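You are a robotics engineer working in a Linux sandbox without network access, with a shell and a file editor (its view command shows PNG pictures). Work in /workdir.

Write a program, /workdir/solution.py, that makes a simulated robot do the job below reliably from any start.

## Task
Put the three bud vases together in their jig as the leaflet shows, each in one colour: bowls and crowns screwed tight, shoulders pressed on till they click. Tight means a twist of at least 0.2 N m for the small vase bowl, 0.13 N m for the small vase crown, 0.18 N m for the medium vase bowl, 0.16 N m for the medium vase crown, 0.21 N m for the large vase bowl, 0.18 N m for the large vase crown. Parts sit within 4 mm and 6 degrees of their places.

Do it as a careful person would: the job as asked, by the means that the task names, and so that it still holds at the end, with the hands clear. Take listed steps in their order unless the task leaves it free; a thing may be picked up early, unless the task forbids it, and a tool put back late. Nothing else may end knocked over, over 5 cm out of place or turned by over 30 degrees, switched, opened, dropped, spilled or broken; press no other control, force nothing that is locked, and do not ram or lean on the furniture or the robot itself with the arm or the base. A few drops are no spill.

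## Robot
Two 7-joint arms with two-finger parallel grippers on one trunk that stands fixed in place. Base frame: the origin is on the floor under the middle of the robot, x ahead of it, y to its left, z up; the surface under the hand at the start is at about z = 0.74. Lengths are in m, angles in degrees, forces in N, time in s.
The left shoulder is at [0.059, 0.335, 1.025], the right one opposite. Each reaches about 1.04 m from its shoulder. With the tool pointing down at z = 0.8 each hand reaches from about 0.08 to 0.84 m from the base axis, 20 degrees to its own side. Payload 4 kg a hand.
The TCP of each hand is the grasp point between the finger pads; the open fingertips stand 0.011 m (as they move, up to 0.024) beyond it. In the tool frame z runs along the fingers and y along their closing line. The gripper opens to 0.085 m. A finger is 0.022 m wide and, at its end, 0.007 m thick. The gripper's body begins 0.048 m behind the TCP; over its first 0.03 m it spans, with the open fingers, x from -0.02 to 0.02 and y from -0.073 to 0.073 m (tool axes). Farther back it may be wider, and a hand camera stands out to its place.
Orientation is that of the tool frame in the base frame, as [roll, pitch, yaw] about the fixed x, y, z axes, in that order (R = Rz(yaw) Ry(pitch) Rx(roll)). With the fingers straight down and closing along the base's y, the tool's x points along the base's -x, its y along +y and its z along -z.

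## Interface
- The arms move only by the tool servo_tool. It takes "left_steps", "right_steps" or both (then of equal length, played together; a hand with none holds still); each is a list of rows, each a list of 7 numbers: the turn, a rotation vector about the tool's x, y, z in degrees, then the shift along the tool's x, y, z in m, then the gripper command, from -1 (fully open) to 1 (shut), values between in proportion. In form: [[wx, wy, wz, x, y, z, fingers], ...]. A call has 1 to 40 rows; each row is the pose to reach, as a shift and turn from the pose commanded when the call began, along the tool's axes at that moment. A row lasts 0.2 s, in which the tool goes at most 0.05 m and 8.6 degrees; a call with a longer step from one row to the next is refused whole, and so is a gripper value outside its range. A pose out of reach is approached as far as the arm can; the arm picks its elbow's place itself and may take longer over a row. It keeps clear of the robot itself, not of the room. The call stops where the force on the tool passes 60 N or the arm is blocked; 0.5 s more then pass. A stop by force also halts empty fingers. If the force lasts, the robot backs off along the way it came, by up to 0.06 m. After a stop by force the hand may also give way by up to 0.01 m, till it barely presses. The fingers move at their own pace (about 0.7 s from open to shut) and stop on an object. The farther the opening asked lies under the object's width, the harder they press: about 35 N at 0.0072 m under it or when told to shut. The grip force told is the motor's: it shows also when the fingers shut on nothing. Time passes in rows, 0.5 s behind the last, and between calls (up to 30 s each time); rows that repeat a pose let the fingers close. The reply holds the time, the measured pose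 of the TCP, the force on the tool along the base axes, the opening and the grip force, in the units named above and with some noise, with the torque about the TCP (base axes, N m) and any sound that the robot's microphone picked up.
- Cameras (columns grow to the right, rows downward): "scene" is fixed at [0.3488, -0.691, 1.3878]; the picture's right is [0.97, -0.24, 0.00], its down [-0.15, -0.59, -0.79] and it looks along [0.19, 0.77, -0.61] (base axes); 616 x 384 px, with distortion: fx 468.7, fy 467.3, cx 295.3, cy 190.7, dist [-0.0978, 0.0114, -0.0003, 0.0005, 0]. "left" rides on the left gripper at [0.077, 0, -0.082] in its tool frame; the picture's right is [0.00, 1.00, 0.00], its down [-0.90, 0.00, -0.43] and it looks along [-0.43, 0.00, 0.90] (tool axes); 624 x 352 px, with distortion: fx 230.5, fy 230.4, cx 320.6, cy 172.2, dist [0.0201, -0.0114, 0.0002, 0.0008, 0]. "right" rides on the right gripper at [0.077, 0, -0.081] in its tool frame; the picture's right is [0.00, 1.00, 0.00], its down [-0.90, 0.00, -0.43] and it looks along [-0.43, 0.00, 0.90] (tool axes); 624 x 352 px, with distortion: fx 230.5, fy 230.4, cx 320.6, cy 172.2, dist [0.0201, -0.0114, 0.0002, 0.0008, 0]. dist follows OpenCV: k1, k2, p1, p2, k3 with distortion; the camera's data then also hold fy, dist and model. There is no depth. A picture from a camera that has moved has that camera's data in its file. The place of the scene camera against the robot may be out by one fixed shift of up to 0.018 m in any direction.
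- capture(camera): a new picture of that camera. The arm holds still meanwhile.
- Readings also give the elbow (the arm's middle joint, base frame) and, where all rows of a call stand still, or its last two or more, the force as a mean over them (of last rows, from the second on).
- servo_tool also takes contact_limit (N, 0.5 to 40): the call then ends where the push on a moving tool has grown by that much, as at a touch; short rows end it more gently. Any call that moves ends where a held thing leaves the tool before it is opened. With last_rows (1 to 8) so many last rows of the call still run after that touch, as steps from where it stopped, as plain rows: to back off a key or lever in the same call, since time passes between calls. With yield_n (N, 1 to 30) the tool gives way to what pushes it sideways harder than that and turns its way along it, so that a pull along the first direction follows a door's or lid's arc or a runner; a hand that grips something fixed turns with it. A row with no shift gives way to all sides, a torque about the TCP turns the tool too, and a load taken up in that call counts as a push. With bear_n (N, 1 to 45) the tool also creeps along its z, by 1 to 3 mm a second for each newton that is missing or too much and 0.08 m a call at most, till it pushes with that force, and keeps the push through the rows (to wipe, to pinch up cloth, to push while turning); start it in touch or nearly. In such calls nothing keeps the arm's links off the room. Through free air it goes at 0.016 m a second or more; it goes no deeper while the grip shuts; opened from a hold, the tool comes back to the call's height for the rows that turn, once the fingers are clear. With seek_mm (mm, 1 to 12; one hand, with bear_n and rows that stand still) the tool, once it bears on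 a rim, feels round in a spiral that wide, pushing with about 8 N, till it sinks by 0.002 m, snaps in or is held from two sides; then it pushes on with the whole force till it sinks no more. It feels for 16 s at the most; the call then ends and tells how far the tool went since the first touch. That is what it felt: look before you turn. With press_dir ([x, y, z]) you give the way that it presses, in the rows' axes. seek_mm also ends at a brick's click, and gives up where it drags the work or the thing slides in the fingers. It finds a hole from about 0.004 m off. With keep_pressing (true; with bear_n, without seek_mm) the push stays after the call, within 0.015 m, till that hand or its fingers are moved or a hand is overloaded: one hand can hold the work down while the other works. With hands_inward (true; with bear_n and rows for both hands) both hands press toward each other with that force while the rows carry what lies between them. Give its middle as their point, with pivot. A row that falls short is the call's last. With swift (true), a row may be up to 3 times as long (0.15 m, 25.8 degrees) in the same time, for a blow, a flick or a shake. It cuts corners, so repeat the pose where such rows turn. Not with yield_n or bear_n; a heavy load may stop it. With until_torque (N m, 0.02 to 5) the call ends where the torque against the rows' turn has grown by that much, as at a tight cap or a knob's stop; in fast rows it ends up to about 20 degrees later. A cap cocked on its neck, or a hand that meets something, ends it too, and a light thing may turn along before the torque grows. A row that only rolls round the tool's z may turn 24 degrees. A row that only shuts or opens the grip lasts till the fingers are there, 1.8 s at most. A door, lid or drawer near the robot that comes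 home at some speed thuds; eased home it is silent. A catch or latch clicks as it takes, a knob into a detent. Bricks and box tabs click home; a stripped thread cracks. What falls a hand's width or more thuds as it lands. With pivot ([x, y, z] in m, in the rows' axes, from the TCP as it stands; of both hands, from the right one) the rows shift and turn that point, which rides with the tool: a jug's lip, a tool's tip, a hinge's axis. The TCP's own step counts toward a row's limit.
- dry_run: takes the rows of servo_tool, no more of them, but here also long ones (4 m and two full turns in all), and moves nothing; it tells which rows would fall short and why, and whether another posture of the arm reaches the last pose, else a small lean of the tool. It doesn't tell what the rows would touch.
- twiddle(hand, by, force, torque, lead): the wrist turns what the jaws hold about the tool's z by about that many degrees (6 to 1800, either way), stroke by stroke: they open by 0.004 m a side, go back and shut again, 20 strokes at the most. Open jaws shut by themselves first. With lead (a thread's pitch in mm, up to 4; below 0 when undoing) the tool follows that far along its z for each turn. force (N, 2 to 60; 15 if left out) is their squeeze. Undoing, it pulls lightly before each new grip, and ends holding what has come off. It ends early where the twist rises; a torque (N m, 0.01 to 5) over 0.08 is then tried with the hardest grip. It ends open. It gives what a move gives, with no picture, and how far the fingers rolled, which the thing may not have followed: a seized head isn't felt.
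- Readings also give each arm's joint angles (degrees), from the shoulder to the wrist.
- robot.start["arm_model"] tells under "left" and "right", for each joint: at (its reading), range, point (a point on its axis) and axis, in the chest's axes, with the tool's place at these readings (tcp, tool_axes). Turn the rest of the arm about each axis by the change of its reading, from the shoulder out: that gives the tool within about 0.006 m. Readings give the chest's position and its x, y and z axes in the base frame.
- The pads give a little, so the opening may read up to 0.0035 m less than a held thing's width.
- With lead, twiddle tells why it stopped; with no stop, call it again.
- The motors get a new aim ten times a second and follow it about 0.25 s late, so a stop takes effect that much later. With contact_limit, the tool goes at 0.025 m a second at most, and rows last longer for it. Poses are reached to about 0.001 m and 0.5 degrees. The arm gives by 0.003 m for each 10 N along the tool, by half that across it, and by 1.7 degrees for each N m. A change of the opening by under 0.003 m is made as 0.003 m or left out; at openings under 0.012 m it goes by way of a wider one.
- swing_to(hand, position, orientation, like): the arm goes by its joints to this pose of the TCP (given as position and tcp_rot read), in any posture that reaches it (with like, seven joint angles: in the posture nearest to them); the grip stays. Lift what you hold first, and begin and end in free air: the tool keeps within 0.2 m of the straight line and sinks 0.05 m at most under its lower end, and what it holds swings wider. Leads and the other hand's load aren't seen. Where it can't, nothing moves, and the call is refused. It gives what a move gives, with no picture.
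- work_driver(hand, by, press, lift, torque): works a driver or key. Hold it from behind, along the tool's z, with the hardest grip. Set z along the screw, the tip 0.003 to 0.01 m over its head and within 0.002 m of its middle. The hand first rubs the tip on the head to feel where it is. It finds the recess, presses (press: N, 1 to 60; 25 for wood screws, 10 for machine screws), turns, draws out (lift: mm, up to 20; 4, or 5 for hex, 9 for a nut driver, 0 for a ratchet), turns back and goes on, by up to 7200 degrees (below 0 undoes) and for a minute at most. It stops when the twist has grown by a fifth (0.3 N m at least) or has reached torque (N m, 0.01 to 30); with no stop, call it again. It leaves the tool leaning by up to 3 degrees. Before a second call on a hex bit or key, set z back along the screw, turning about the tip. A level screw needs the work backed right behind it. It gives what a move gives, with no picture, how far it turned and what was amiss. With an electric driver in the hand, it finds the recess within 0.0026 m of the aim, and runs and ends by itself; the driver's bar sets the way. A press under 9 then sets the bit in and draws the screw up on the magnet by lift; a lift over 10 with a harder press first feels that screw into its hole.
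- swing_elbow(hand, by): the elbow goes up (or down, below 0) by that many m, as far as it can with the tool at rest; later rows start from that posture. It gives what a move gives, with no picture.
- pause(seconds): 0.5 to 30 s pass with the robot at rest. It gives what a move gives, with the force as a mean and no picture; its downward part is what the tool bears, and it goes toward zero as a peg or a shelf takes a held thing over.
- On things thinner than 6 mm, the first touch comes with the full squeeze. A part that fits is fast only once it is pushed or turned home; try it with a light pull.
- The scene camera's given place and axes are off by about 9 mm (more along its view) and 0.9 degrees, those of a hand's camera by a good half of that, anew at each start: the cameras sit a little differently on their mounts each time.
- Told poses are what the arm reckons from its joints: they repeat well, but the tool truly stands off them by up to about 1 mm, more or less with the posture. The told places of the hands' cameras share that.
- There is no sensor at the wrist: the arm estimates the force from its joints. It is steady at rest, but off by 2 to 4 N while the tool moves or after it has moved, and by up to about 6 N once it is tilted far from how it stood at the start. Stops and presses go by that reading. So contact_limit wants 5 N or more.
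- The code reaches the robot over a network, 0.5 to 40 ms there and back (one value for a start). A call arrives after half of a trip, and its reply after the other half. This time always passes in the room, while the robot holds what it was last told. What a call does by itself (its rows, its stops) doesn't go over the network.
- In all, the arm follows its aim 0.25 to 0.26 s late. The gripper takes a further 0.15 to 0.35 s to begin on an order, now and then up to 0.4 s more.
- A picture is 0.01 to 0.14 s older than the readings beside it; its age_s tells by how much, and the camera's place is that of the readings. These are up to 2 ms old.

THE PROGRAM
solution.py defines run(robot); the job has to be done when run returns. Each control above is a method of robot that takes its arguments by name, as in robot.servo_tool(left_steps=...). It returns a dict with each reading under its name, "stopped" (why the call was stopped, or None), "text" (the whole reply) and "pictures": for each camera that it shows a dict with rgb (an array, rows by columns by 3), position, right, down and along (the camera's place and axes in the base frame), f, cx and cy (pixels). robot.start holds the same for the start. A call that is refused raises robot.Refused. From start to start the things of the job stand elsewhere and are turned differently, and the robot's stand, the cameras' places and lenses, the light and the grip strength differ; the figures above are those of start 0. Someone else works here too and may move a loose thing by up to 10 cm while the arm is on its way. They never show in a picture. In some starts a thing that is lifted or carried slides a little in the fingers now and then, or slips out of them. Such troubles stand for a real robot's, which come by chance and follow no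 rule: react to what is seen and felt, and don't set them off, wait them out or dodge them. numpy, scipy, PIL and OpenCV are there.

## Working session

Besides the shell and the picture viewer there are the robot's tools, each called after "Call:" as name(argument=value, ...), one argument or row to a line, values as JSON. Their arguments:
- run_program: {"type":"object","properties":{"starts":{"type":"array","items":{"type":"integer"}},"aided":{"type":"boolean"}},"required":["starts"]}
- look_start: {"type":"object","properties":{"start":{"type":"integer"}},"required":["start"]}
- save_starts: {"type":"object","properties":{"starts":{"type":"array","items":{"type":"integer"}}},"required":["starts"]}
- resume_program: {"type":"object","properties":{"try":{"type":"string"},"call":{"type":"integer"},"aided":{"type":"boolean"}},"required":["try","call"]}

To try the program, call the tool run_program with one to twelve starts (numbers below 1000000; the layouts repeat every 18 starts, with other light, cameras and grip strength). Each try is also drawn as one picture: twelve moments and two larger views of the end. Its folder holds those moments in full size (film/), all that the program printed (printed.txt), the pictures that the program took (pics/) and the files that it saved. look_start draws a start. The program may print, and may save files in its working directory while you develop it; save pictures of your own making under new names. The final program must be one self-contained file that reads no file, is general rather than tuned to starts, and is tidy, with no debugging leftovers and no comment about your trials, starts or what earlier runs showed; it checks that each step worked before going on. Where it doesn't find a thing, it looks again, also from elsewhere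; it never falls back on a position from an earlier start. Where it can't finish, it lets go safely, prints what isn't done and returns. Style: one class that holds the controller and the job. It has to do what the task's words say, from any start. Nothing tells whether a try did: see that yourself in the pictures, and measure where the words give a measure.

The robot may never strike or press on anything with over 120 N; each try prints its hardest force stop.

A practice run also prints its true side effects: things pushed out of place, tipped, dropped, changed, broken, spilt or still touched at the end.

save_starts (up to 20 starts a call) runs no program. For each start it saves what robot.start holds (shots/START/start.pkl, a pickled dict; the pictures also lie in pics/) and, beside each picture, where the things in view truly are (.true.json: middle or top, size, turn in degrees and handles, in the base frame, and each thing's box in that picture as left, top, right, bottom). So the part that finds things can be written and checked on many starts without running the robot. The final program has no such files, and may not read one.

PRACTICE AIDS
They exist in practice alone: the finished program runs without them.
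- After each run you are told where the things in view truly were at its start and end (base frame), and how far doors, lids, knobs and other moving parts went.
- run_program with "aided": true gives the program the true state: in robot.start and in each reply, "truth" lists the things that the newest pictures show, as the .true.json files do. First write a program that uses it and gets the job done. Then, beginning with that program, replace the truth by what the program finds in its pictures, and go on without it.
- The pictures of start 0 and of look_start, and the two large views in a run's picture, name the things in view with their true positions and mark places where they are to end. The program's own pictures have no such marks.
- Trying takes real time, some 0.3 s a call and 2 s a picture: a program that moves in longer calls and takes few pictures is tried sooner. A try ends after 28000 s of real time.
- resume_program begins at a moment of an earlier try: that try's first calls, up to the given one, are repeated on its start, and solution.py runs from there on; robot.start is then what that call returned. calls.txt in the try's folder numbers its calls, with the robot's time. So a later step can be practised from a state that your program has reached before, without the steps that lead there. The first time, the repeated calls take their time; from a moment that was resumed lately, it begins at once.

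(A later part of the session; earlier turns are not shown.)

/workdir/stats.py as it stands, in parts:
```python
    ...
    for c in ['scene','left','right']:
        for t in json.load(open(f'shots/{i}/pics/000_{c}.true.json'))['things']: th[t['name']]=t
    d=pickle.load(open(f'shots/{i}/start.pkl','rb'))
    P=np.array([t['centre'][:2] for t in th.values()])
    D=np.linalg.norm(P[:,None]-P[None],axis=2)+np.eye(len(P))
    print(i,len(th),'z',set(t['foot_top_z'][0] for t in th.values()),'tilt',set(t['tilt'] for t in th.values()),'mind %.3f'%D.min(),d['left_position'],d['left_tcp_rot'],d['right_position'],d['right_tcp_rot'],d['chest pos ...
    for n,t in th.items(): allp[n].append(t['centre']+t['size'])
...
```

View /workdir/v/a.png

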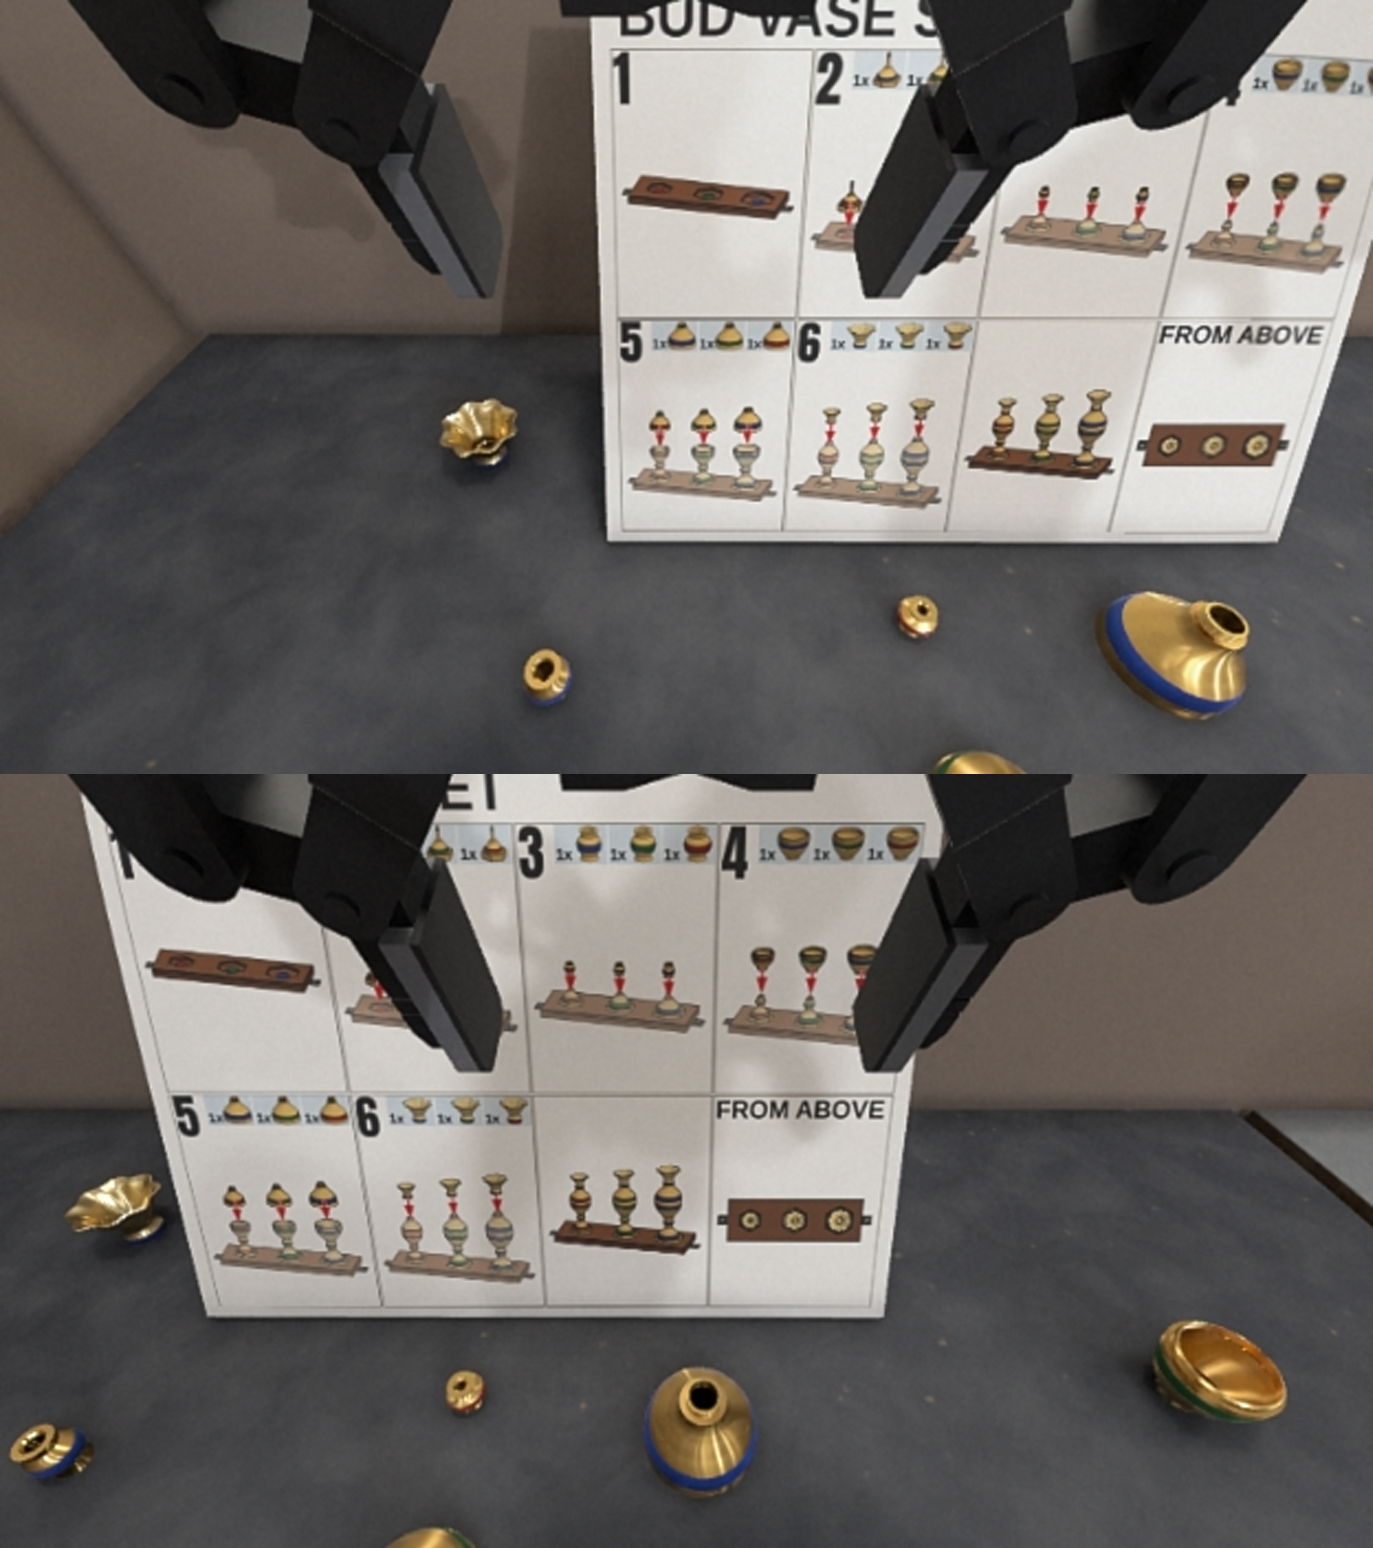

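View /workdir/v/b.png

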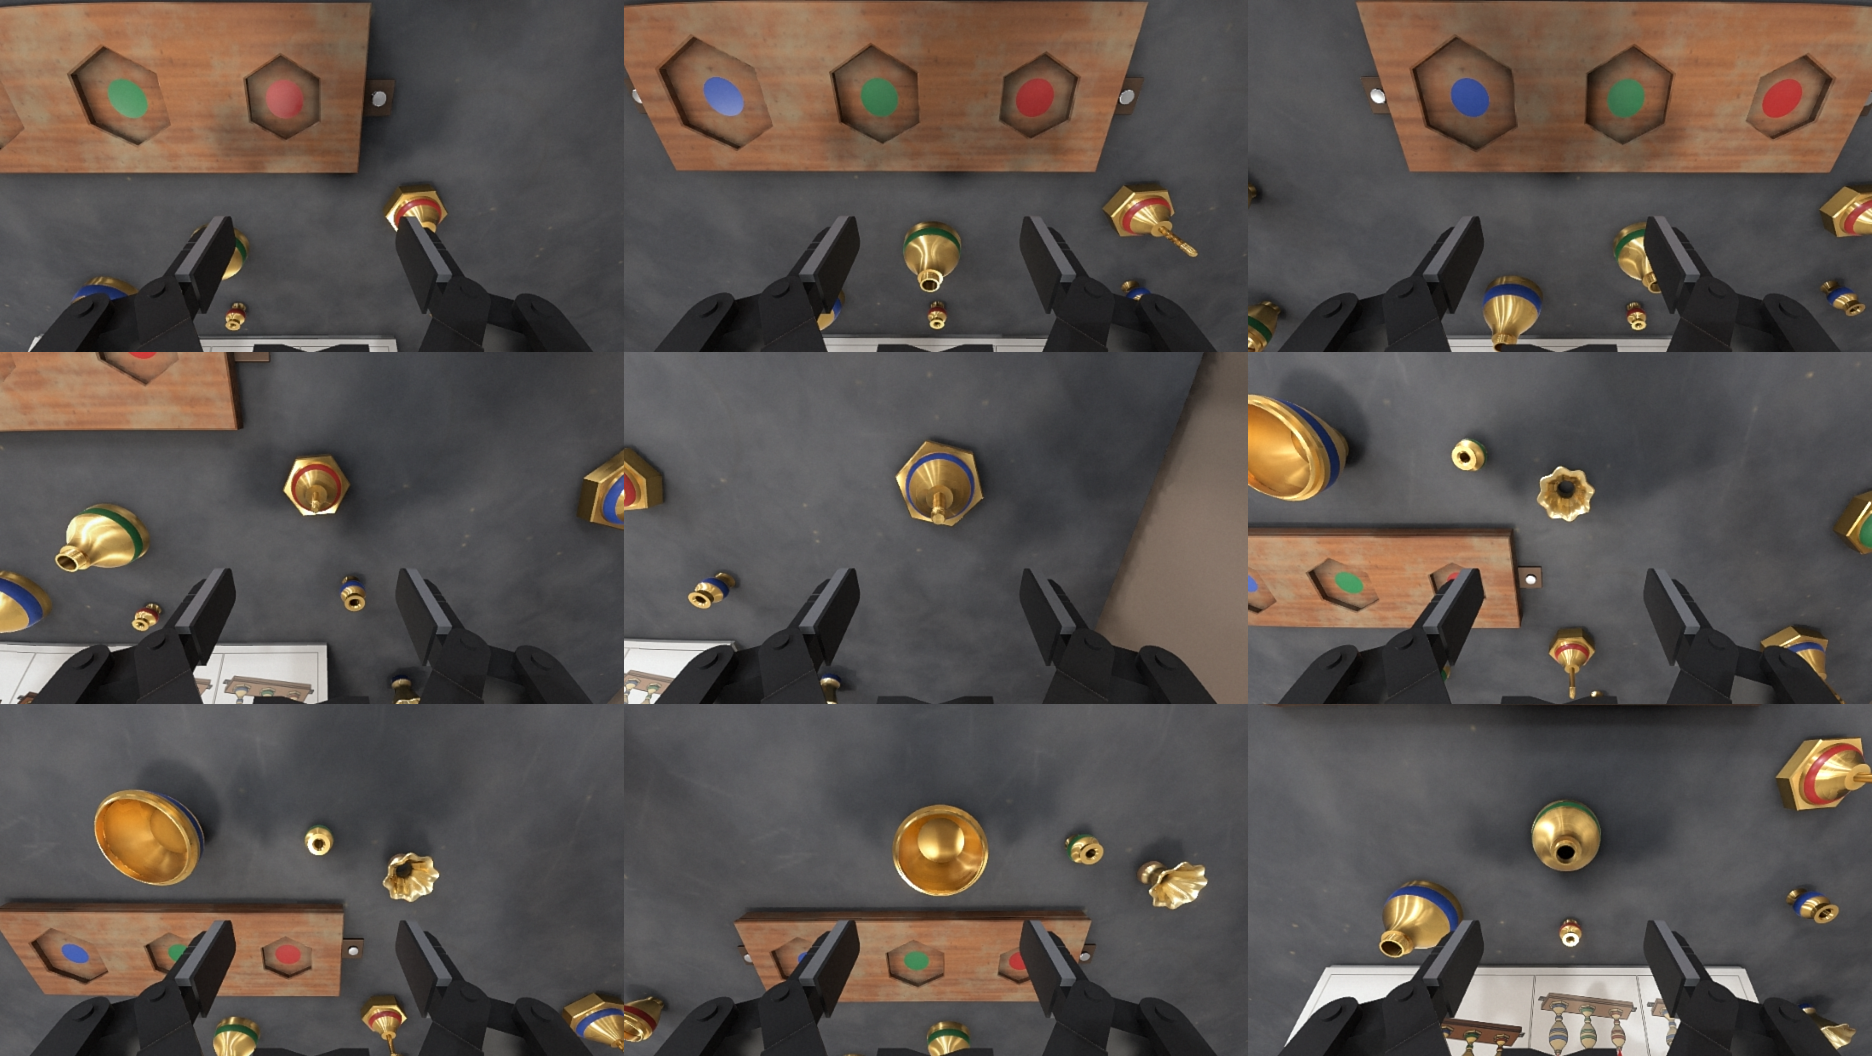

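```bash
cd /workdir && cat > stats2.py <<'E'
import json,pickle,numpy as np,cv2
import matplotlib; matplotlib.use('Agg')
import matplotlib.pyplot as plt
fig,ax=plt.subplots(3,6,figsize=(21,9))
for i in range(18):
    th={}
    for c in ['scene','left','right']:
        for t in json.load(open(f'shots/{i}/pics/000_{c}.true.json'))['things']: th[t['name']]=t
    d=pickle.load(open(f'shots/{i}/start.pkl','rb'))
    a=ax.flat[i]; far=[]
    for n,t in th.items():
        if n=='leaflet': continue
        c=np.array(t['centre'][:2]); r=min(np.linalg.norm(c-[0.06,s*0.335]) for s in(1,-1))
        a.add_patch(plt.Circle((-c[1],c[0]),t['size'][1]/2,color={'s':'r','m':'g','l':'b'}[n[0]],alpha=.5)); a.text(-c[1],c[0],n.split()[2][:2],fontsize=7)
        if r>0.71: far.append((n[0]+n.split()[2],round(r,2)))
    p=d['pictures']['left']; im=p['rgb'].astype(float)
    wood=(im[...,0]>1.18*im[...,1])&(im[...,0]>1.35*im[...,2])&(im[...,0]>110)
    white=im.min(2)>170
    for m,z,col in((wood,0.755,'brown'),(white,0.74,'gray')):
        m=cv2.morphologyEx(m.astype(np.uint8),cv2.MORPH_OPEN,np.ones((5,5))); v,u=np.nonzero(m[::3,::3]); u=u*3;v=v*3
        D=np.outer((u-p['cx'])/p['f'],p['right'])+np.outer((v-p['cy'])/p['f'],p['down'])+p['along']
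        P=p['position']+D*((z-p['position'][2])/D[:,2])[:,None]; a.plot(-P[:,1],P[:,0],'.',ms=1,color=col)
    for s in(1,-1): a.add_patch(plt.Circle((s*0.335,0.06),0.72,fill=False))
    a.set_xlim(-.7,.6);a.set_ylim(0.2,1.1);a.set_aspect(1);a.set_title(i)
    print(i,far)
plt.tight_layout();plt.savefig('v/a.png',dpi=90)
E
python3 stats2.py
```

```text
Traceback (most recent call last):
  File "/workdir/stats2.py", line 2, in <module>
    import matplotlib; matplotlib.use('Agg')
    ^^^^^^^^^^^^^^^^^
ModuleNotFoundError: No module named 'matplotlib'
```

View /workdir/v/a.png

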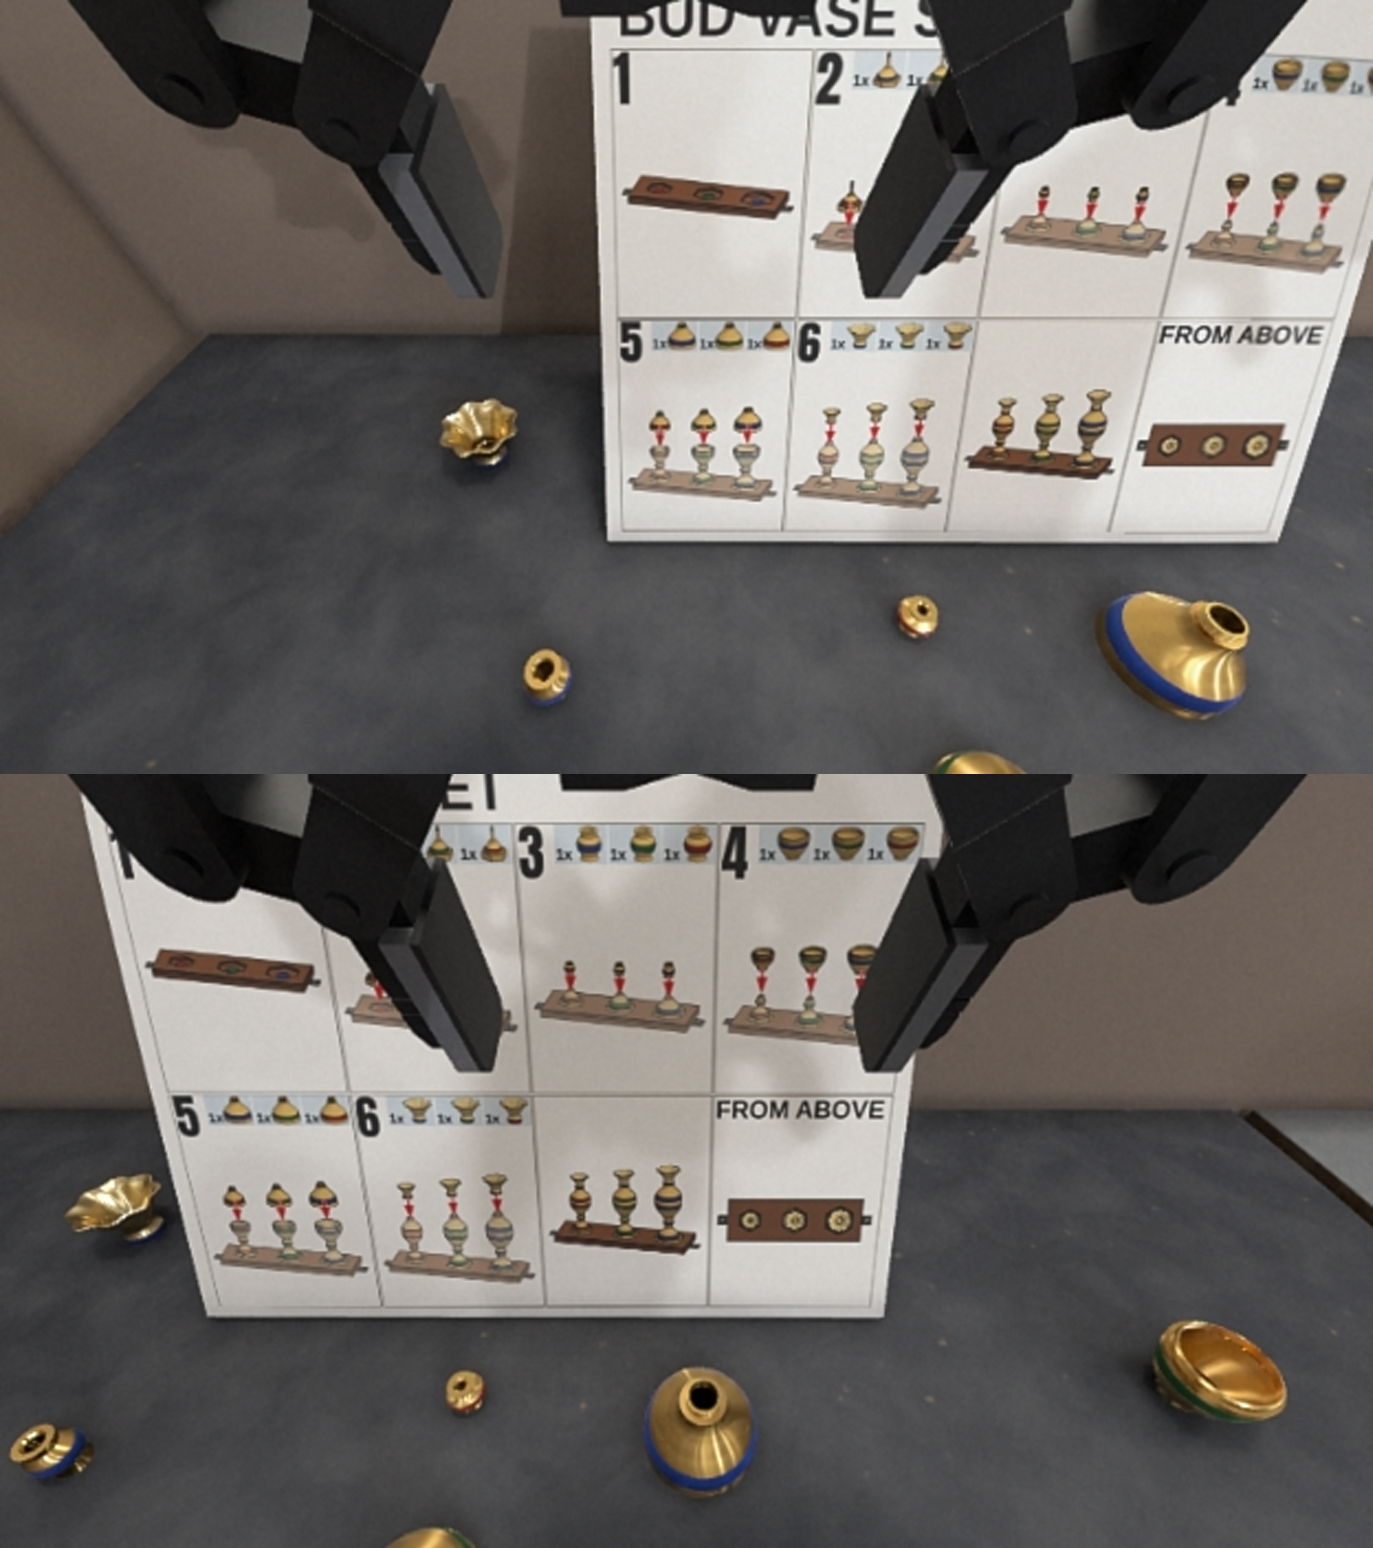

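```bash
cd /workdir && cat > stats2.py <<'E'
import json,pickle,numpy as np,cv2
out=[]
S=240
def px(x,y): return (int((0.7-y)*S),int((1.1-x)*S))
for i in range(18):
    th={}
    for c in ['scene','left','right']:
        for t in json.load(open(f'shots/{i}/pics/000_{c}.true.json'))['things']: th[t['name']]=t
    d=pickle.load(open(f'shots/{i}/start.pkl','rb'))
    a=np.full((int(0.9*S),int(1.3*S),3),255,np.uint8); far=[]
    p=d['pictures']['left']; im=p['rgb'].astype(float)
    wood=(im[...,0]>1.18*im[...,1])&(im[...,0]>1.35*im[...,2])&(im[...,0]>140)
    white=im.min(2)>170
    for m,z,col in((wood,0.755,(60,120,200)),(white,0.74,(180,180,180))):
        m=cv2.morphologyEx(m.astype(np.uint8),cv2.MORPH_OPEN,np.ones((7,7))); v,u=np.nonzero(m[::3,::3]); u=u*3;v=v*3
        D=np.outer((u-p['cx'])/p['f'],p['right'])+np.outer((v-p['cy'])/p['f'],p['down'])+p['along']
        P=p['position']+D*((z-p['position'][2])/D[:,2])[:,None]
        for q in P: cv2.circle(a,px(*q[:2]),1,col,-1)
    for n,t in th.items():
        if n=='leaflet': continue
        c=np.array(t['centre'][:2]); r=min(np.linalg.norm(c-[0.06,s*0.335]) for s in(1,-1))
        cv2.circle(a,px(*c),int(t['size'][1]/2*S),{'s':(0,0,255),'m':(0,160,0),'l':(255,0,0)}[n[0]],1); cv2.putText(a,n.split()[2][:2],px(*c),0,0.3,(0,0,0))
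        if r>0.72: far.append((n[0]+n.split()[2],float(round(r,2))))
    for s in(1,-1): cv2.circle(a,px(0.06,s*0.335),int(.72*S),(0,0,0))
    cv2.putText(a,str(i),(5,15),0,0.5,(0,0,0)); a[-1]=0;a[:,-1]=0
    print(i,far); out.append(a)
cv2.imwrite('v/a.png',np.vstack([np.hstack(out[r*6:r*6+6]) for r in range(3)]))
E
python3 stats2.py
```

```text
0 [('lshoulder', 0.73), ('lcrown', 0.79)]
1 [('mshoulder', 0.78), ('lbowl', 0.75), ('lcrown', 0.87)]
2 [('lfoot', 0.76), ('scrown', 0.72)]
3 [('mcrown', 0.78)]
4 [('lstem', 0.79), ('mcrown', 0.83)]
5 [('sshoulder', 0.93), ('scrown', 0.75), ('lshoulder', 0.75), ('lcrown', 0.77)]
6 [('lfoot', 0.78), ('sbowl', 0.77), ('mshoulder', 0.72), ('mcrown', 0.78)]
7 [('sstem', 0.82), ('sbowl', 0.73)]
8 [('sstem', 0.74), ('lfoot', 0.78), ('sbowl', 0.73), ('lcrown', 0.73)]
9 [('mstem', 0.73), ('sbowl', 0.73), ('mshoulder', 0.73)]
10 [('sstem', 0.73), ('lfoot', 0.77), ('sshoulder', 0.73), ('mshoulder', 0.79), ('mcrown', 0.76), ('lshoulder', 0.86)]
11 [('sstem', 0.73), ('mcrown', 0.82)]
12 [('lstem', 0.73), ('mcrown', 0.82), ('lbowl', 0.73)]
13 [('scrown', 0.76), ('mshoulder', 0.73)]
14 [('mstem', 0.75), ('lbowl', 0.84), ('lcrown', 0.83)]
15 [('mstem', 0.74), ('sshoulder', 0.77), ('mshoulder', 0.74), ('lshoulder', 0.73)]
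16 [('sshoulder', 0.72), ('scrown', 0.75), ('lbowl', 0.74), ('lcrown', 0.86)]
17 [('lstem', 0.74)]
```

View /workdir/v/a.png

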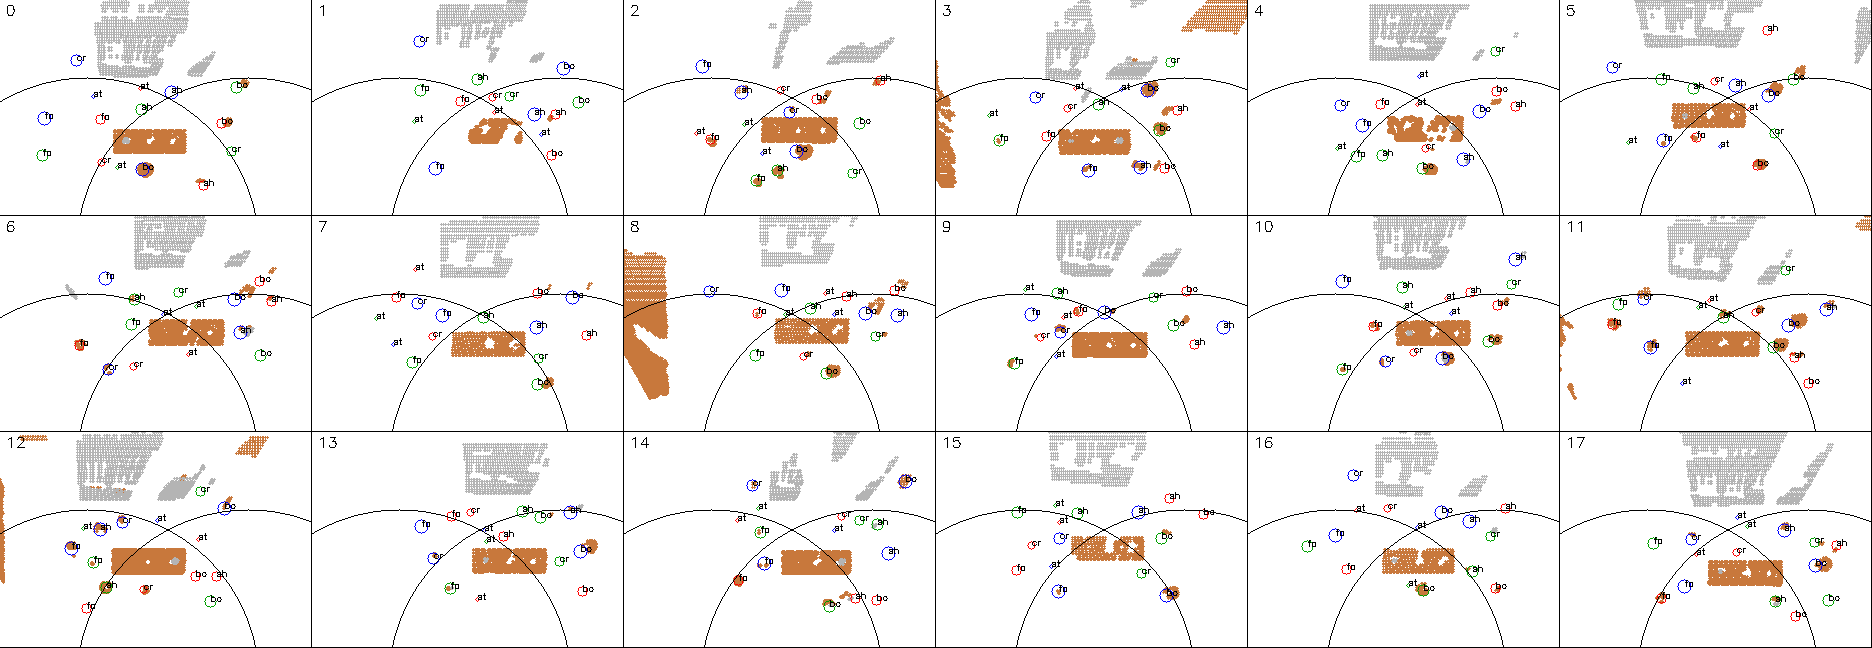

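```bash
cd /workdir && cat > xlib.py <<'E'
import numpy as np, pickle, os, time
from scipy.spatial.transform import Rotation as R
def down(yaw, pitch=0, roll=0):
    return R.from_euler('z',yaw,degrees=True)*R.from_euler('y',pitch,degrees=True)*R.from_euler('x',roll,degrees=True)*R.from_euler('xyz',[180,0,180],degrees=True)
def ext(w):
    s=(w/2-0.005)/0.057
    return 0.011+0.93*0.057*(np.sqrt(1-s*s)-np.cos(np.radians(41)))
def cmd(w): return float(np.clip(1-2*w/0.085,-1,1))
class X:
    def __init__(s,robot,verbose=True):
        s.r=robot; s.last=robot.start; s.g={'left':-1,'right':-1}; s.shots=[]; s.v=verbose
        s.truth={t['name']:t for t in robot.start.get('truth',[])}
    def pose(s,h): return np.array(s.last[h+'_position']),R.from_euler('xyz',s.last[h+'_tcp_rot'],degrees=True)
    def rep(s,h,tag):
        l=s.last
        extra=[x for x in l['text'].split('\n') if not x.startswith(('left_','right_','chest','time_s','left joints','right joints'))]
        print(tag,h,'t',l['time_s'],l[h+'_position'],l[h+'_tcp_rot'],'F',l[h+'_force'],'T',l[h+'_torque'],'w',l[h+'_gripper_width'],l[h+'_grasp_force'],l['stopped'],extra)
    def go(s,h,p,q=None,step=0.04,hold=0,**kw):
        p0,q0=s.pose(h); q=q0 if q is None else q
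        d=q0.inv().apply(np.array(p)-p0); w=(q0.inv()*q).as_rotvec(degrees=True)
        n=int(max(np.ceil(np.linalg.norm(d)/step),np.ceil(np.linalg.norm(w)/8),1))
        rows=[list(map(float,np.r_[w*k/n,d*k/n,s.g[h]])) for k in list(range(1,n+1))+[n]*hold]
        s.last=s.r.servo_tool(**{h+'_steps':rows},**kw)
        p1,q1=s.pose(h)
        if s.v or s.last['stopped']: print('go',h,n,np.round(p,4),'err',np.round((p1-p)*1000,1),np.round((q.inv()*q1).as_rotvec(degrees=True),2),s.last['stopped'],s.last['time_s'],s.last[h+'_joint angles'])
    def grip(s,h,w):
        s.g[h]=cmd(w); s.last=s.r.servo_tool(**{h+'_steps':[[0,0,0,0,0,0,s.g[h]]]})
    def swing(s,h,p,q,**kw):
        s.last=s.r.swing_to(hand=h,position=list(map(float,p)),orientation=list(map(float,q.as_euler('xyz',degrees=True))),**kw)
        print('swing',h,s.last['stopped'],s.last[h+'_joint angles'])
    def snap(s,h,tag):
        c=s.r.capture(camera=h); d=dict(s.last); d.update(c); d['tag']=tag; d['hand']=h; s.shots.append(d)
        for t in c.get('truth',[]): s.truth[t['name']]=t
    def save(s): pickle.dump(s.shots,open('shots.pkl','wb'))
E
cat > solution.py <<'E'
import sys; sys.path.insert(0,'/workdir')
from xlib import *
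def run(robot):
    x=X(robot,False)
    J=np.array([0.50,0.115])
    try:
      for h,o,park in (('left','right',[0.4,-0.4,1.0]),('right','left',[0.4,0.45,1.0])):
        x.go(o,park,down(0))
        for yaw,z,pitch in ((0,0.9,0),(0,0.84,15),(-45,0.86,0),(-90,0.9,0),(-135,0.86,0),(-180,0.9,0),(-180,0.84,15),(-225,0.86,0),(-270,0.9,0),(-135,0.96,0),(0,0.96,0)):
            q=down(yaw,pitch); p=np.r_[J,z]+q.apply([-0.02,0,0])
            x.go(h,p,q,hold=1); x.snap(h,'cal')
        print(h,'fine test')
        x.v=True
        for k in range(4): x.go(h,np.r_[J,0.9],down(0))
        for k in range(3): x.go(h,np.r_[J+[0.001,0],0.9],down(0))
        x.v=False
      Q={'right':R.from_matrix(np.array([[0,0,1],[1,0,0],[0,1,0]]).T),'left':R.from_matrix(np.array([[0,0,1],[-1,0,0],[0,-1,0]]).T)}
      home={h:robot.start[h+'_joint angles'] for h in Q}
      for h,o,sg,names in (('left','right',1,['small vase foot','medium vase foot','large vase foot','small vase stem','medium vase stem','large vase stem','small vase crown','large vase bowl','medium vase shoulder']),('right','left',-1,['small vase bowl','medium vase bowl','small vase shoulder','medium vase crown','large vase shoulder'])):
        x.go(h,[0.45,0.4*sg,1.0],down(0)); x.go(o,[0.5,-0.1*sg,1.0],down(0))
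        x.swing(o,[0.5,-0.0*sg,0.9],Q[o])
        for n in names:
            t=x.truth[n]; c=t['centre']; H=t['size'][2]; W=t['size'][0]; k=n.split()[2]
            w=0.006 if k=='foot' else W
            tip={'foot':H-0.012,'stem':0.006,'crown':H-0.008,'bowl':H-0.014,'shoulder':0.003}[k]
            z=0.74+tip+ext(w)
            x.grip(h,min(0.085,w+0.02))
            x.go(h,[c[0],c[1],1.0 if abs(c[1])<0.2 and c[0]<0.6 else 0.88],down(0))
            x.go(h,[c[0],c[1],z+0.05],down(0)); x.go(h,[c[0],c[1],z],down(0),step=0.015); x.go(h,[c[0],c[1],z],down(0))
            x.grip(h,0); x.rep(h,n); x.snap(h,n+' table')
            x.go(h,[c[0],c[1],0.88],down(0)); x.rep(h,' lifted'); x.snap(h,n+' own')
            zz=0.975-H/2+(z-0.74)
            x.go(h,[0.5,0.25*sg,zz],down(-90*sg) if sg>0 else down(-135))
            q=down(-90*sg)
            x.go(h,[0.5,0.015*sg,zz],q,hold=1); x.snap(o,n+' side')
            if k!='foot':
                x.go(h,[0.5,0.02*sg,0.97],R.from_euler('x',-65*sg,degrees=True)*q,hold=1); x.snap(o,n+' under')
            x.go(h,[0.5,0.25*sg,zz],down(-90*sg) if sg>0 else down(-135))
            x.go(h,[c[0],c[1],0.88],down(0)); x.go(h,[c[0],c[1],z+0.02],down(0));x.go(h,[c[0],c[1],z+0.0005],down(0),step=0.008)
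            x.grip(h,min(0.085,w+0.02)); x.go(h,[c[0],c[1],0.88],down(0))
        x.go(h,[0.45,0.4*sg,1.0],down(0))
        x.swing(o,[0.5,-0.2*sg,1.0],down(0),like=home[o]); x.grip(h,0.085)
    finally: x.save()
E
```

```text
(no output)
```

Call:
run_program(
  starts=[0],
  aided=true,
)

```text
start 0: the program crashed; ended at 503 s after 345 calls; force stops 0; side effects: none; picture: runs/004_start0/film.png
truly, at the start (base frame, m): small vase foot middle [0.601, 0.28, 0.768], turned -175.0 degrees; small vase stem middle [0.731, 0.115, 0.75], turned -30.0 degrees; medium vase foot middle [0.451, 0.522, 0.771], turned 143.0 degrees; medium vase stem middle [0.401, 0.209, 0.751], turned -35.0 degrees; large vase foot middle [0.605, 0.516, 0.774], turned 167.0 degrees; large vase stem middle [0.699, 0.312, 0.753], turned -122.0 degrees; small vase bowl middle [0.584, -0.223, 0.757], turned -63.0 degrees; small vase shoulder middle [0.328, -0.147, 0.759], turned 110.0 degrees; small vase crown middle [0.424, 0.275, 0.754], turned -124.0 degrees; medium vase bowl middle [0.736, -0.286, 0.759], turned -36.0 degrees; medium vase shoulder middle [0.644, 0.111, 0.762], turned -32.0 degrees; medium vase crown middle [0.47, -0.264, 0.755], turned 97.0 degrees; large vase bowl middle [0.394, 0.105, 0.761], turned -100.0 degrees; large vase shoulder middle [0.714, -0.013, 0.764], turned 160.0 degrees; large vase crown middle [0.85, 0.382, 0.757], turned -146.0 degrees
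truly, at the end (base frame, m): small vase stem middle [0.731, 0.115, 0.75], turned -30.0 degrees; medium vase foot middle [0.45, 0.523, 0.771], turned 143.0 degrees; medium vase stem middle [0.401, 0.209, 0.751], turned -35.0 degrees; large vase foot middle [0.605, 0.516, 0.774], turned 167.0 degrees; small vase bowl middle [0.583, -0.222, 0.757], turned -63.0 degrees; small vase shoulder middle [0.328, -0.147, 0.759], turned 114.0 degrees; small vase crown middle [0.424, 0.276, 0.754], turned -125.0 degrees; medium vase bowl middle [0.734, -0.285, 0.759], turned -36.0 degrees; medium vase shoulder middle [0.688, 0.145, 0.762], turned -17.0 degrees; medium vase crown middle [0.469, -0.26, 0.755], turned 98.0 degrees; large vase bowl middle [0.394, 0.106, 0.761], turned -100.0 degrees; large vase shoulder middle [0.715, -0.013, 0.764], turned 157.0 degrees; leaflet middle [0.876, 0.08, 0.873], turned -90.0 degrees
 101.6, -64.3, -13.3]
small vase bowl right t 337.2 [0.5841, -0.2229, 0.7824] [-179.8, -0.2, 179.6] F [1.0, -1.5, -1.2] T [0.28, 0.29, 0.03] w 0.0437 34.5 None []
 lifted right t 338.4 [0.5844, -0.2232, 0.8802] [-179.9, -0.1, -179.9] F [1.3, -1.6, -1.5] T [0.41, 0.29, 0.03] w 0.0437 34.6 None []
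medium vase bowl right t 369.4 [0.7365, -0.2859, 0.7843] [-179.9, -0.3, 180.0] F [1.0, 0.3, -1.6] T [0.17, 0.29, -0.04] w 0.0512 35.2 None []
 lifted right t 370.7 [0.7351, -0.2863, 0.8807] [-179.9, 0.2, -179.9] F [1.3, -1.7, -1.8] T [0.4, 0.28, 0.02] w 0.0512 35.2 None []
small vase shoulder right t 403.8 [0.3284, -0.1472, 0.7662] [-179.9, 0.4, -179.8] F [1.3, -2.1, 3.0] T [0.21, 0.37, -0.04] w 0.0433 33.8 None []
 lifted right t 404.9 [0.3287, -0.1481, 0.8776] [-180.0, -0.1, -179.9] F [0.7, -0.8, -3.9] T [0.32, 0.14, 0.02] w 0.0433 33.6 None []
medium vase crown right t 437.7 [0.4706, -0.2635, 0.7843] [-179.9, 0.2, -179.9] F [0.1, -0.6, -1.5] T [0.27, 0.04, -0.05] w 0.0424 34.8 None []
 lifted right t 438.9 [0.4705, -0.2645, 0.8798] [180.0, 0.0, -180.0] F [0.9, -0.9, -2.8] T [0.3, 0.25, -0.01] w 0.0424 34.7 None []
large vase shoulder right t 471.5 [0.7143, -0.0128, 0.7631] [180.0, 0.1, 179.9] F [-0.2, -2.5, 3.1] T [0.25, 0.31, 0.04] w 0.0588 34.4 None []
 lifted right t 473.3 [0.712, -0.0137, 0.8487] [179.7, 0.2, -180.0] F [1.0, -0.3, -1.8] T [0.16, 0.23, -0.04] w 0.0588 33.9 None ['right hand out of reach, approached as far as the arm can: row 3 (row 3: joint 4 at its end (1 is at the shoulder); short by 0.03 m and 0.0 degrees)']
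Traceback (most recent call last):
  File "solution.py", line 42, in run
    x.swing(o,[0.5,-0.2*sg,1.0],down(0),like=home[o]); x.grip(h,0.085)
    ~~~~~~~^^^^^^^^^^^^^^^^^^^^^^^^^^^^^^^^^^^^^^^^^^
  File "/workdir/xlib.py", line 29, in swing
    s.last=s.r.swing_to(hand=h,position=list(map(float,p)),orientation=list(map(float,q.as_euler('xyz',degrees=True))),**kw)
           ~~~~~~~~~~~~^^^^^^^^^^^^^^^^^^^^^^^^^^^^^^^^^^^^^^^^^^^^^^^^^^^^^^^^^^^^^^^^^^^^^^^^^^^^^^^^^^^^^^^^^^^^^^^^^^^^^
Refused: it found no way there; nothing moved
```

```bash
cd /workdir; cut -c1-260 runs/004_start0/printed.txt | head -44; python3 -c "
import pickle,cv2,numpy as np
S=pickle.load(open('runs/004_start0/shots.pkl','rb'))
def sheet(sel,crop,fx,nc,name,flip=False):
    L=[]
    for s in sel:
        im=s['pictures'][s['hand']]['rgb'][crop][...,::-1]
        im=cv2.resize(im,None,fx=fx,fy=fx,interpolation=cv2.INTER_CUBIC); cv2.putText(im,s['tag'],(2,12),0,0.45,(0,255,255)); L.append(im)
    while len(L)%nc: L.append(L[0]*0)
    cv2.imwrite(name,np.vstack([np.hstack(L[i:i+nc]) for i in range(0,len(L),nc)]))
sheet([s for s in S if s['tag'].endswith('side')],np.s_[0:170,230:410],2,5,'v/a.png')
sheet([s for s in S if s['tag'].endswith('under')],np.s_[0:170,230:410],1.7,6,'v/b.png')
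"
```

```text
left fine test
go left 2 [0.5   0.115 0.9  ] err [-0.8  0.5  0. ] [ 0.1 -0.  -0.1] None 26.9 [61.8, 44.5, 63.2, 92.1, -41.9, 70.0, -170.2]
go left 1 [0.5   0.115 0.9  ] err [ 0.8 -0.2 -0.2] [ 0.1 -0.  -0.1] None 27.6 [61.6, 44.7, 63.1, 91.8, -41.9, 70.2, -170.3]
go left 1 [0.5   0.115 0.9  ] err [-0.3 -0.1 -0.3] [-0.4 -0.1 -0.2] None 28.4 [62.1, 44.7, 63.4, 91.9, -41.6, 70.1, -170.7]
go left 1 [0.5   0.115 0.9  ] err [-0.4 -0.5 -0.2] [0.1 0.  0.3] None 29.1 [61.8, 44.5, 63.1, 92.0, -41.8, 70.0, -169.9]
go left 1 [0.501 0.115 0.9  ] err [0.3 0.8 0.6] [ 0.1 -0.  -0.1] None 29.8 [61.5, 44.6, 63.1, 91.7, -41.8, 70.3, -170.3]
go left 1 [0.501 0.115 0.9  ] err [ 0.3 -0.6  0.4] [ 0.1 -0.  -0.1] None 30.6 [61.6, 44.6, 63.1, 91.6, -41.8, 70.3, -170.4]
go left 1 [0.501 0.115 0.9  ] err [ 0.1 -0.2 -0.6] [ 0.1 -0.  -0.1] None 31.3 [61.6, 44.7, 63.0, 91.7, -41.9, 70.2, -170.3]
right fine test
go right 2 [0.5   0.115 0.9  ] err [-0.2 -0.5 -0.1] [ 0.1 -0.  -0. ] None 61.3 [27.5, 58.4, -49.9, 54.3, 41.2, 82.1, 113.7]
go right 1 [0.5   0.115 0.9  ] err [-0.4  0.6 -0.1] [ 0.1  0.1 -0.1] None 62.0 [27.6, 58.6, -49.9, 53.9, 41.1, 82.2, 113.8]
go right 1 [0.5   0.115 0.9  ] err [-0.4  0.5  0. ] [ 0.1  0.1 -0. ] None 62.8 [27.6, 58.6, -49.9, 53.9, 41.2, 82.2, 113.8]
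go right 1 [0.5   0.115 0.9  ] err [ 0.7 -0.5  0. ] [ 0.1  0.1 -0. ] None 63.5 [27.4, 58.5, -50.0, 54.0, 41.1, 82.2, 113.9]
go right 1 [0.501 0.115 0.9  ] err [ 0.3  0.1 -0.3] [-0.3 -0.5 -0.1] None 64.2 [27.2, 58.2, -49.9, 54.9, 41.4, 81.2, 113.5]
go right 1 [0.501 0.115 0.9  ] err [-0.7 -0.2 -0.1] [ 0.   0.1 -0.1] None 65.0 [27.5, 58.5, -49.9, 54.1, 41.1, 82.1, 113.9]
go right 1 [0.501 0.115 0.9  ] err [ 0.4  0.6 -0.6] [ 0.1  0.2 -0.1] None 65.7 [27.6, 58.7, -49.9, 53.6, 41.1, 82.3, 114.1]
swing right None [-36.7, 94.4, -68.9, 103.2, -31.5, 28.2, 134.6]
small vase foot left t 81.5 [0.6008, 0.2794, 0.8079] [179.9, 0.0, 179.6] F [-0.5, 0.4, 1.2] T [-0.17, -0.19, 0.0] w 0.0048 32.1 None []
 lifted left t 82.5 [0.6011, 0.2794, 0.8797] [179.8, -0.2, -179.9] F [1.3, -0.3, -0.9] T [-0.09, 0.13, -0.03] w 0.0048 31.9 None []
medium vase foot left t 103.7 [0.4518, 0.5212, 0.8141] [180.0, 0.0, 179.7] F [-0.1, -0.7, 0.4] T [0.16, -0.05, 0.04] w 0.0057 33.4 None []
 lifted left t 104.7 [0.4506, 0.5226, 0.88] [180.0, 0.0, -179.8] F [-1.4, -0.3, -1.1] T [-0.03, -0.33, -0.04] w 0.0057 33.3 None []
large vase foot left t 124.8 [0.6052, 0.5165, 0.8201] [-179.9, 0.0, 179.9] F [0.2, -1.4, 0.8] T [0.12, -0.04, 0.06] w 0.0076 34.4 None []
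 lifted left t 125.8 [0.6041, 0.5156, 0.8794] [-180.0, -0.1, 179.9] F [-1.4, -0.8, -1.3] T [0.11, -0.24, -0.03] w 0.0076 35.3 None []
small vase stem left t 149.4 [0.7242, 0.1251, 0.8192] [179.9, 0.5, 178.9] F [-1.2, 0.1, 0.7] T [-0.15, -0.29, 0.0] w 0.0 28.0 None []
 lifted left t 150.2 [0.7241, 0.1256, 0.8232] [179.9, 0.5, 178.9] F [-0.9, -0.5, -0.3] T [0.07, -0.21, 0.02] w 0.0 28.3 None ['left hand out of reach, approached as far as the arm can: row 1 (row 1: joint 7 at its end (1 is at the shoulder); short by 0.027 m a
medium vase stem left t 175.3 [0.4017, 0.2088, 0.7702] [180.0, 0.0, 179.7] F [-2.1, -0.3, 0.5] T [-0.02, -0.47, -0.06] w 0.0208 35.1 None []
 lifted left t 176.5 [0.4004, 0.2096, 0.8801] [179.9, -0.1, -179.8] F [-1.0, -0.7, -1.7] T [0.0, -0.22, 0.02] w 0.0208 35.2 None []
large vase stem left t 202.5 [0.6991, 0.3119, 0.7699] [-180.0, 0.0, 179.9] F [-0.2, -0.3, 0.9] T [-0.03, -0.27, -0.08] w 0.0229 35.1 None []
 lifted left t 203.7 [0.6982, 0.3124, 0.8794] [-180.0, -0.1, 179.9] F [0.3, -1.0, -0.1] T [0.04, -0.12, -0.09] w 0.0229 34.7 None []
small vase crown left t 229.2 [0.4246, 0.2749, 0.7819] [179.6, 0.0, -179.8] F [-1.3, -2.0, -0.7] T [0.18, -0.34, -0.04] w 0.0363 34.6 None []
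 lifted left t 230.4 [0.4231, 0.2751, 0.8801] [-179.9, 0.1, -179.7] F [-1.7, -1.0, -0.3] T [0.17, -0.39, -0.14] w 0.0363 34.5 None []
large vase bowl left t 256.4 [0.3945, 0.1036, 0.7879] [-180.0, 0.0, 179.9] F [-1.4, -1.1, 0.2] T [0.18, -0.33, 0.02] w 0.0592 34.8 None []
 lifted left t 257.6 [0.3942, 0.106, 0.88] [-180.0, -0.1, 179.9] F [0.2, -1.9, -1.1] T [0.13, -0.07, 0.04] w 0.0592 35.1 None []
medium vase shoulder left t 284.9 [0.6879, 0.1432, 0.7628] [-180.0, 0.1, 179.9] F [-0.6, -0.2, 0.5] T [-0.06, -0.29, -0.03] w 0.0525 34.5 None []
 lifted left t 286.1 [0.6879, 0.1443, 0.8801] [-180.0, 0.1, 179.9] F [0.4, 0.2, -1.4] T [-0.06, 0.09, 0.05] w 0.0525 33.8 None []
swing right None [-18.8, 34.5, -59.6, 85.2, 30.1, 77.5, 136.9]
swing left None [-17.1, 69.9, -29.3, 103.6, 101.6, -64.3, -13.3]
small vase bowl right t 337.2 [0.5841, -0.2229, 0.7824] [-179.8, -0.2, 179.6] F [1.0, -1.5, -1.2] T [0.28, 0.29, 0.03] w 0.0437 34.5 None []
 lifted right t 338.4 [0.5844, -0.2232, 0.8802] [-179.9, -0.1, -179.9] F [1.3, -1.6, -1.5] T [0.41, 0.29, 0.03] w 0.0437 34.6 None []
medium vase bowl right t 369.4 [0.7365, -0.2859, 0.7843] [-179.9, -0.3, 180.0] F [1.0, 0.3, -1.6] T [0.17, 0.29, -0.04] w 0.0512 35.2 None []
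 lifted right t 370.7 [0.7351, -0.2863, 0.8807] [-179.9, 0.2, -179.9] F [1.3, -1.7, -1.8] T [0.4, 0.28, 0.02] w 0.0512 35.2 None []
small vase shoulder right t 403.8 [0.3284, -0.1472, 0.7662] [-179.9, 0.4, -179.8] F [1.3, -2.1, 3.0] T [0.21, 0.37, -0.04] w 0.0433 33.8 None []
```

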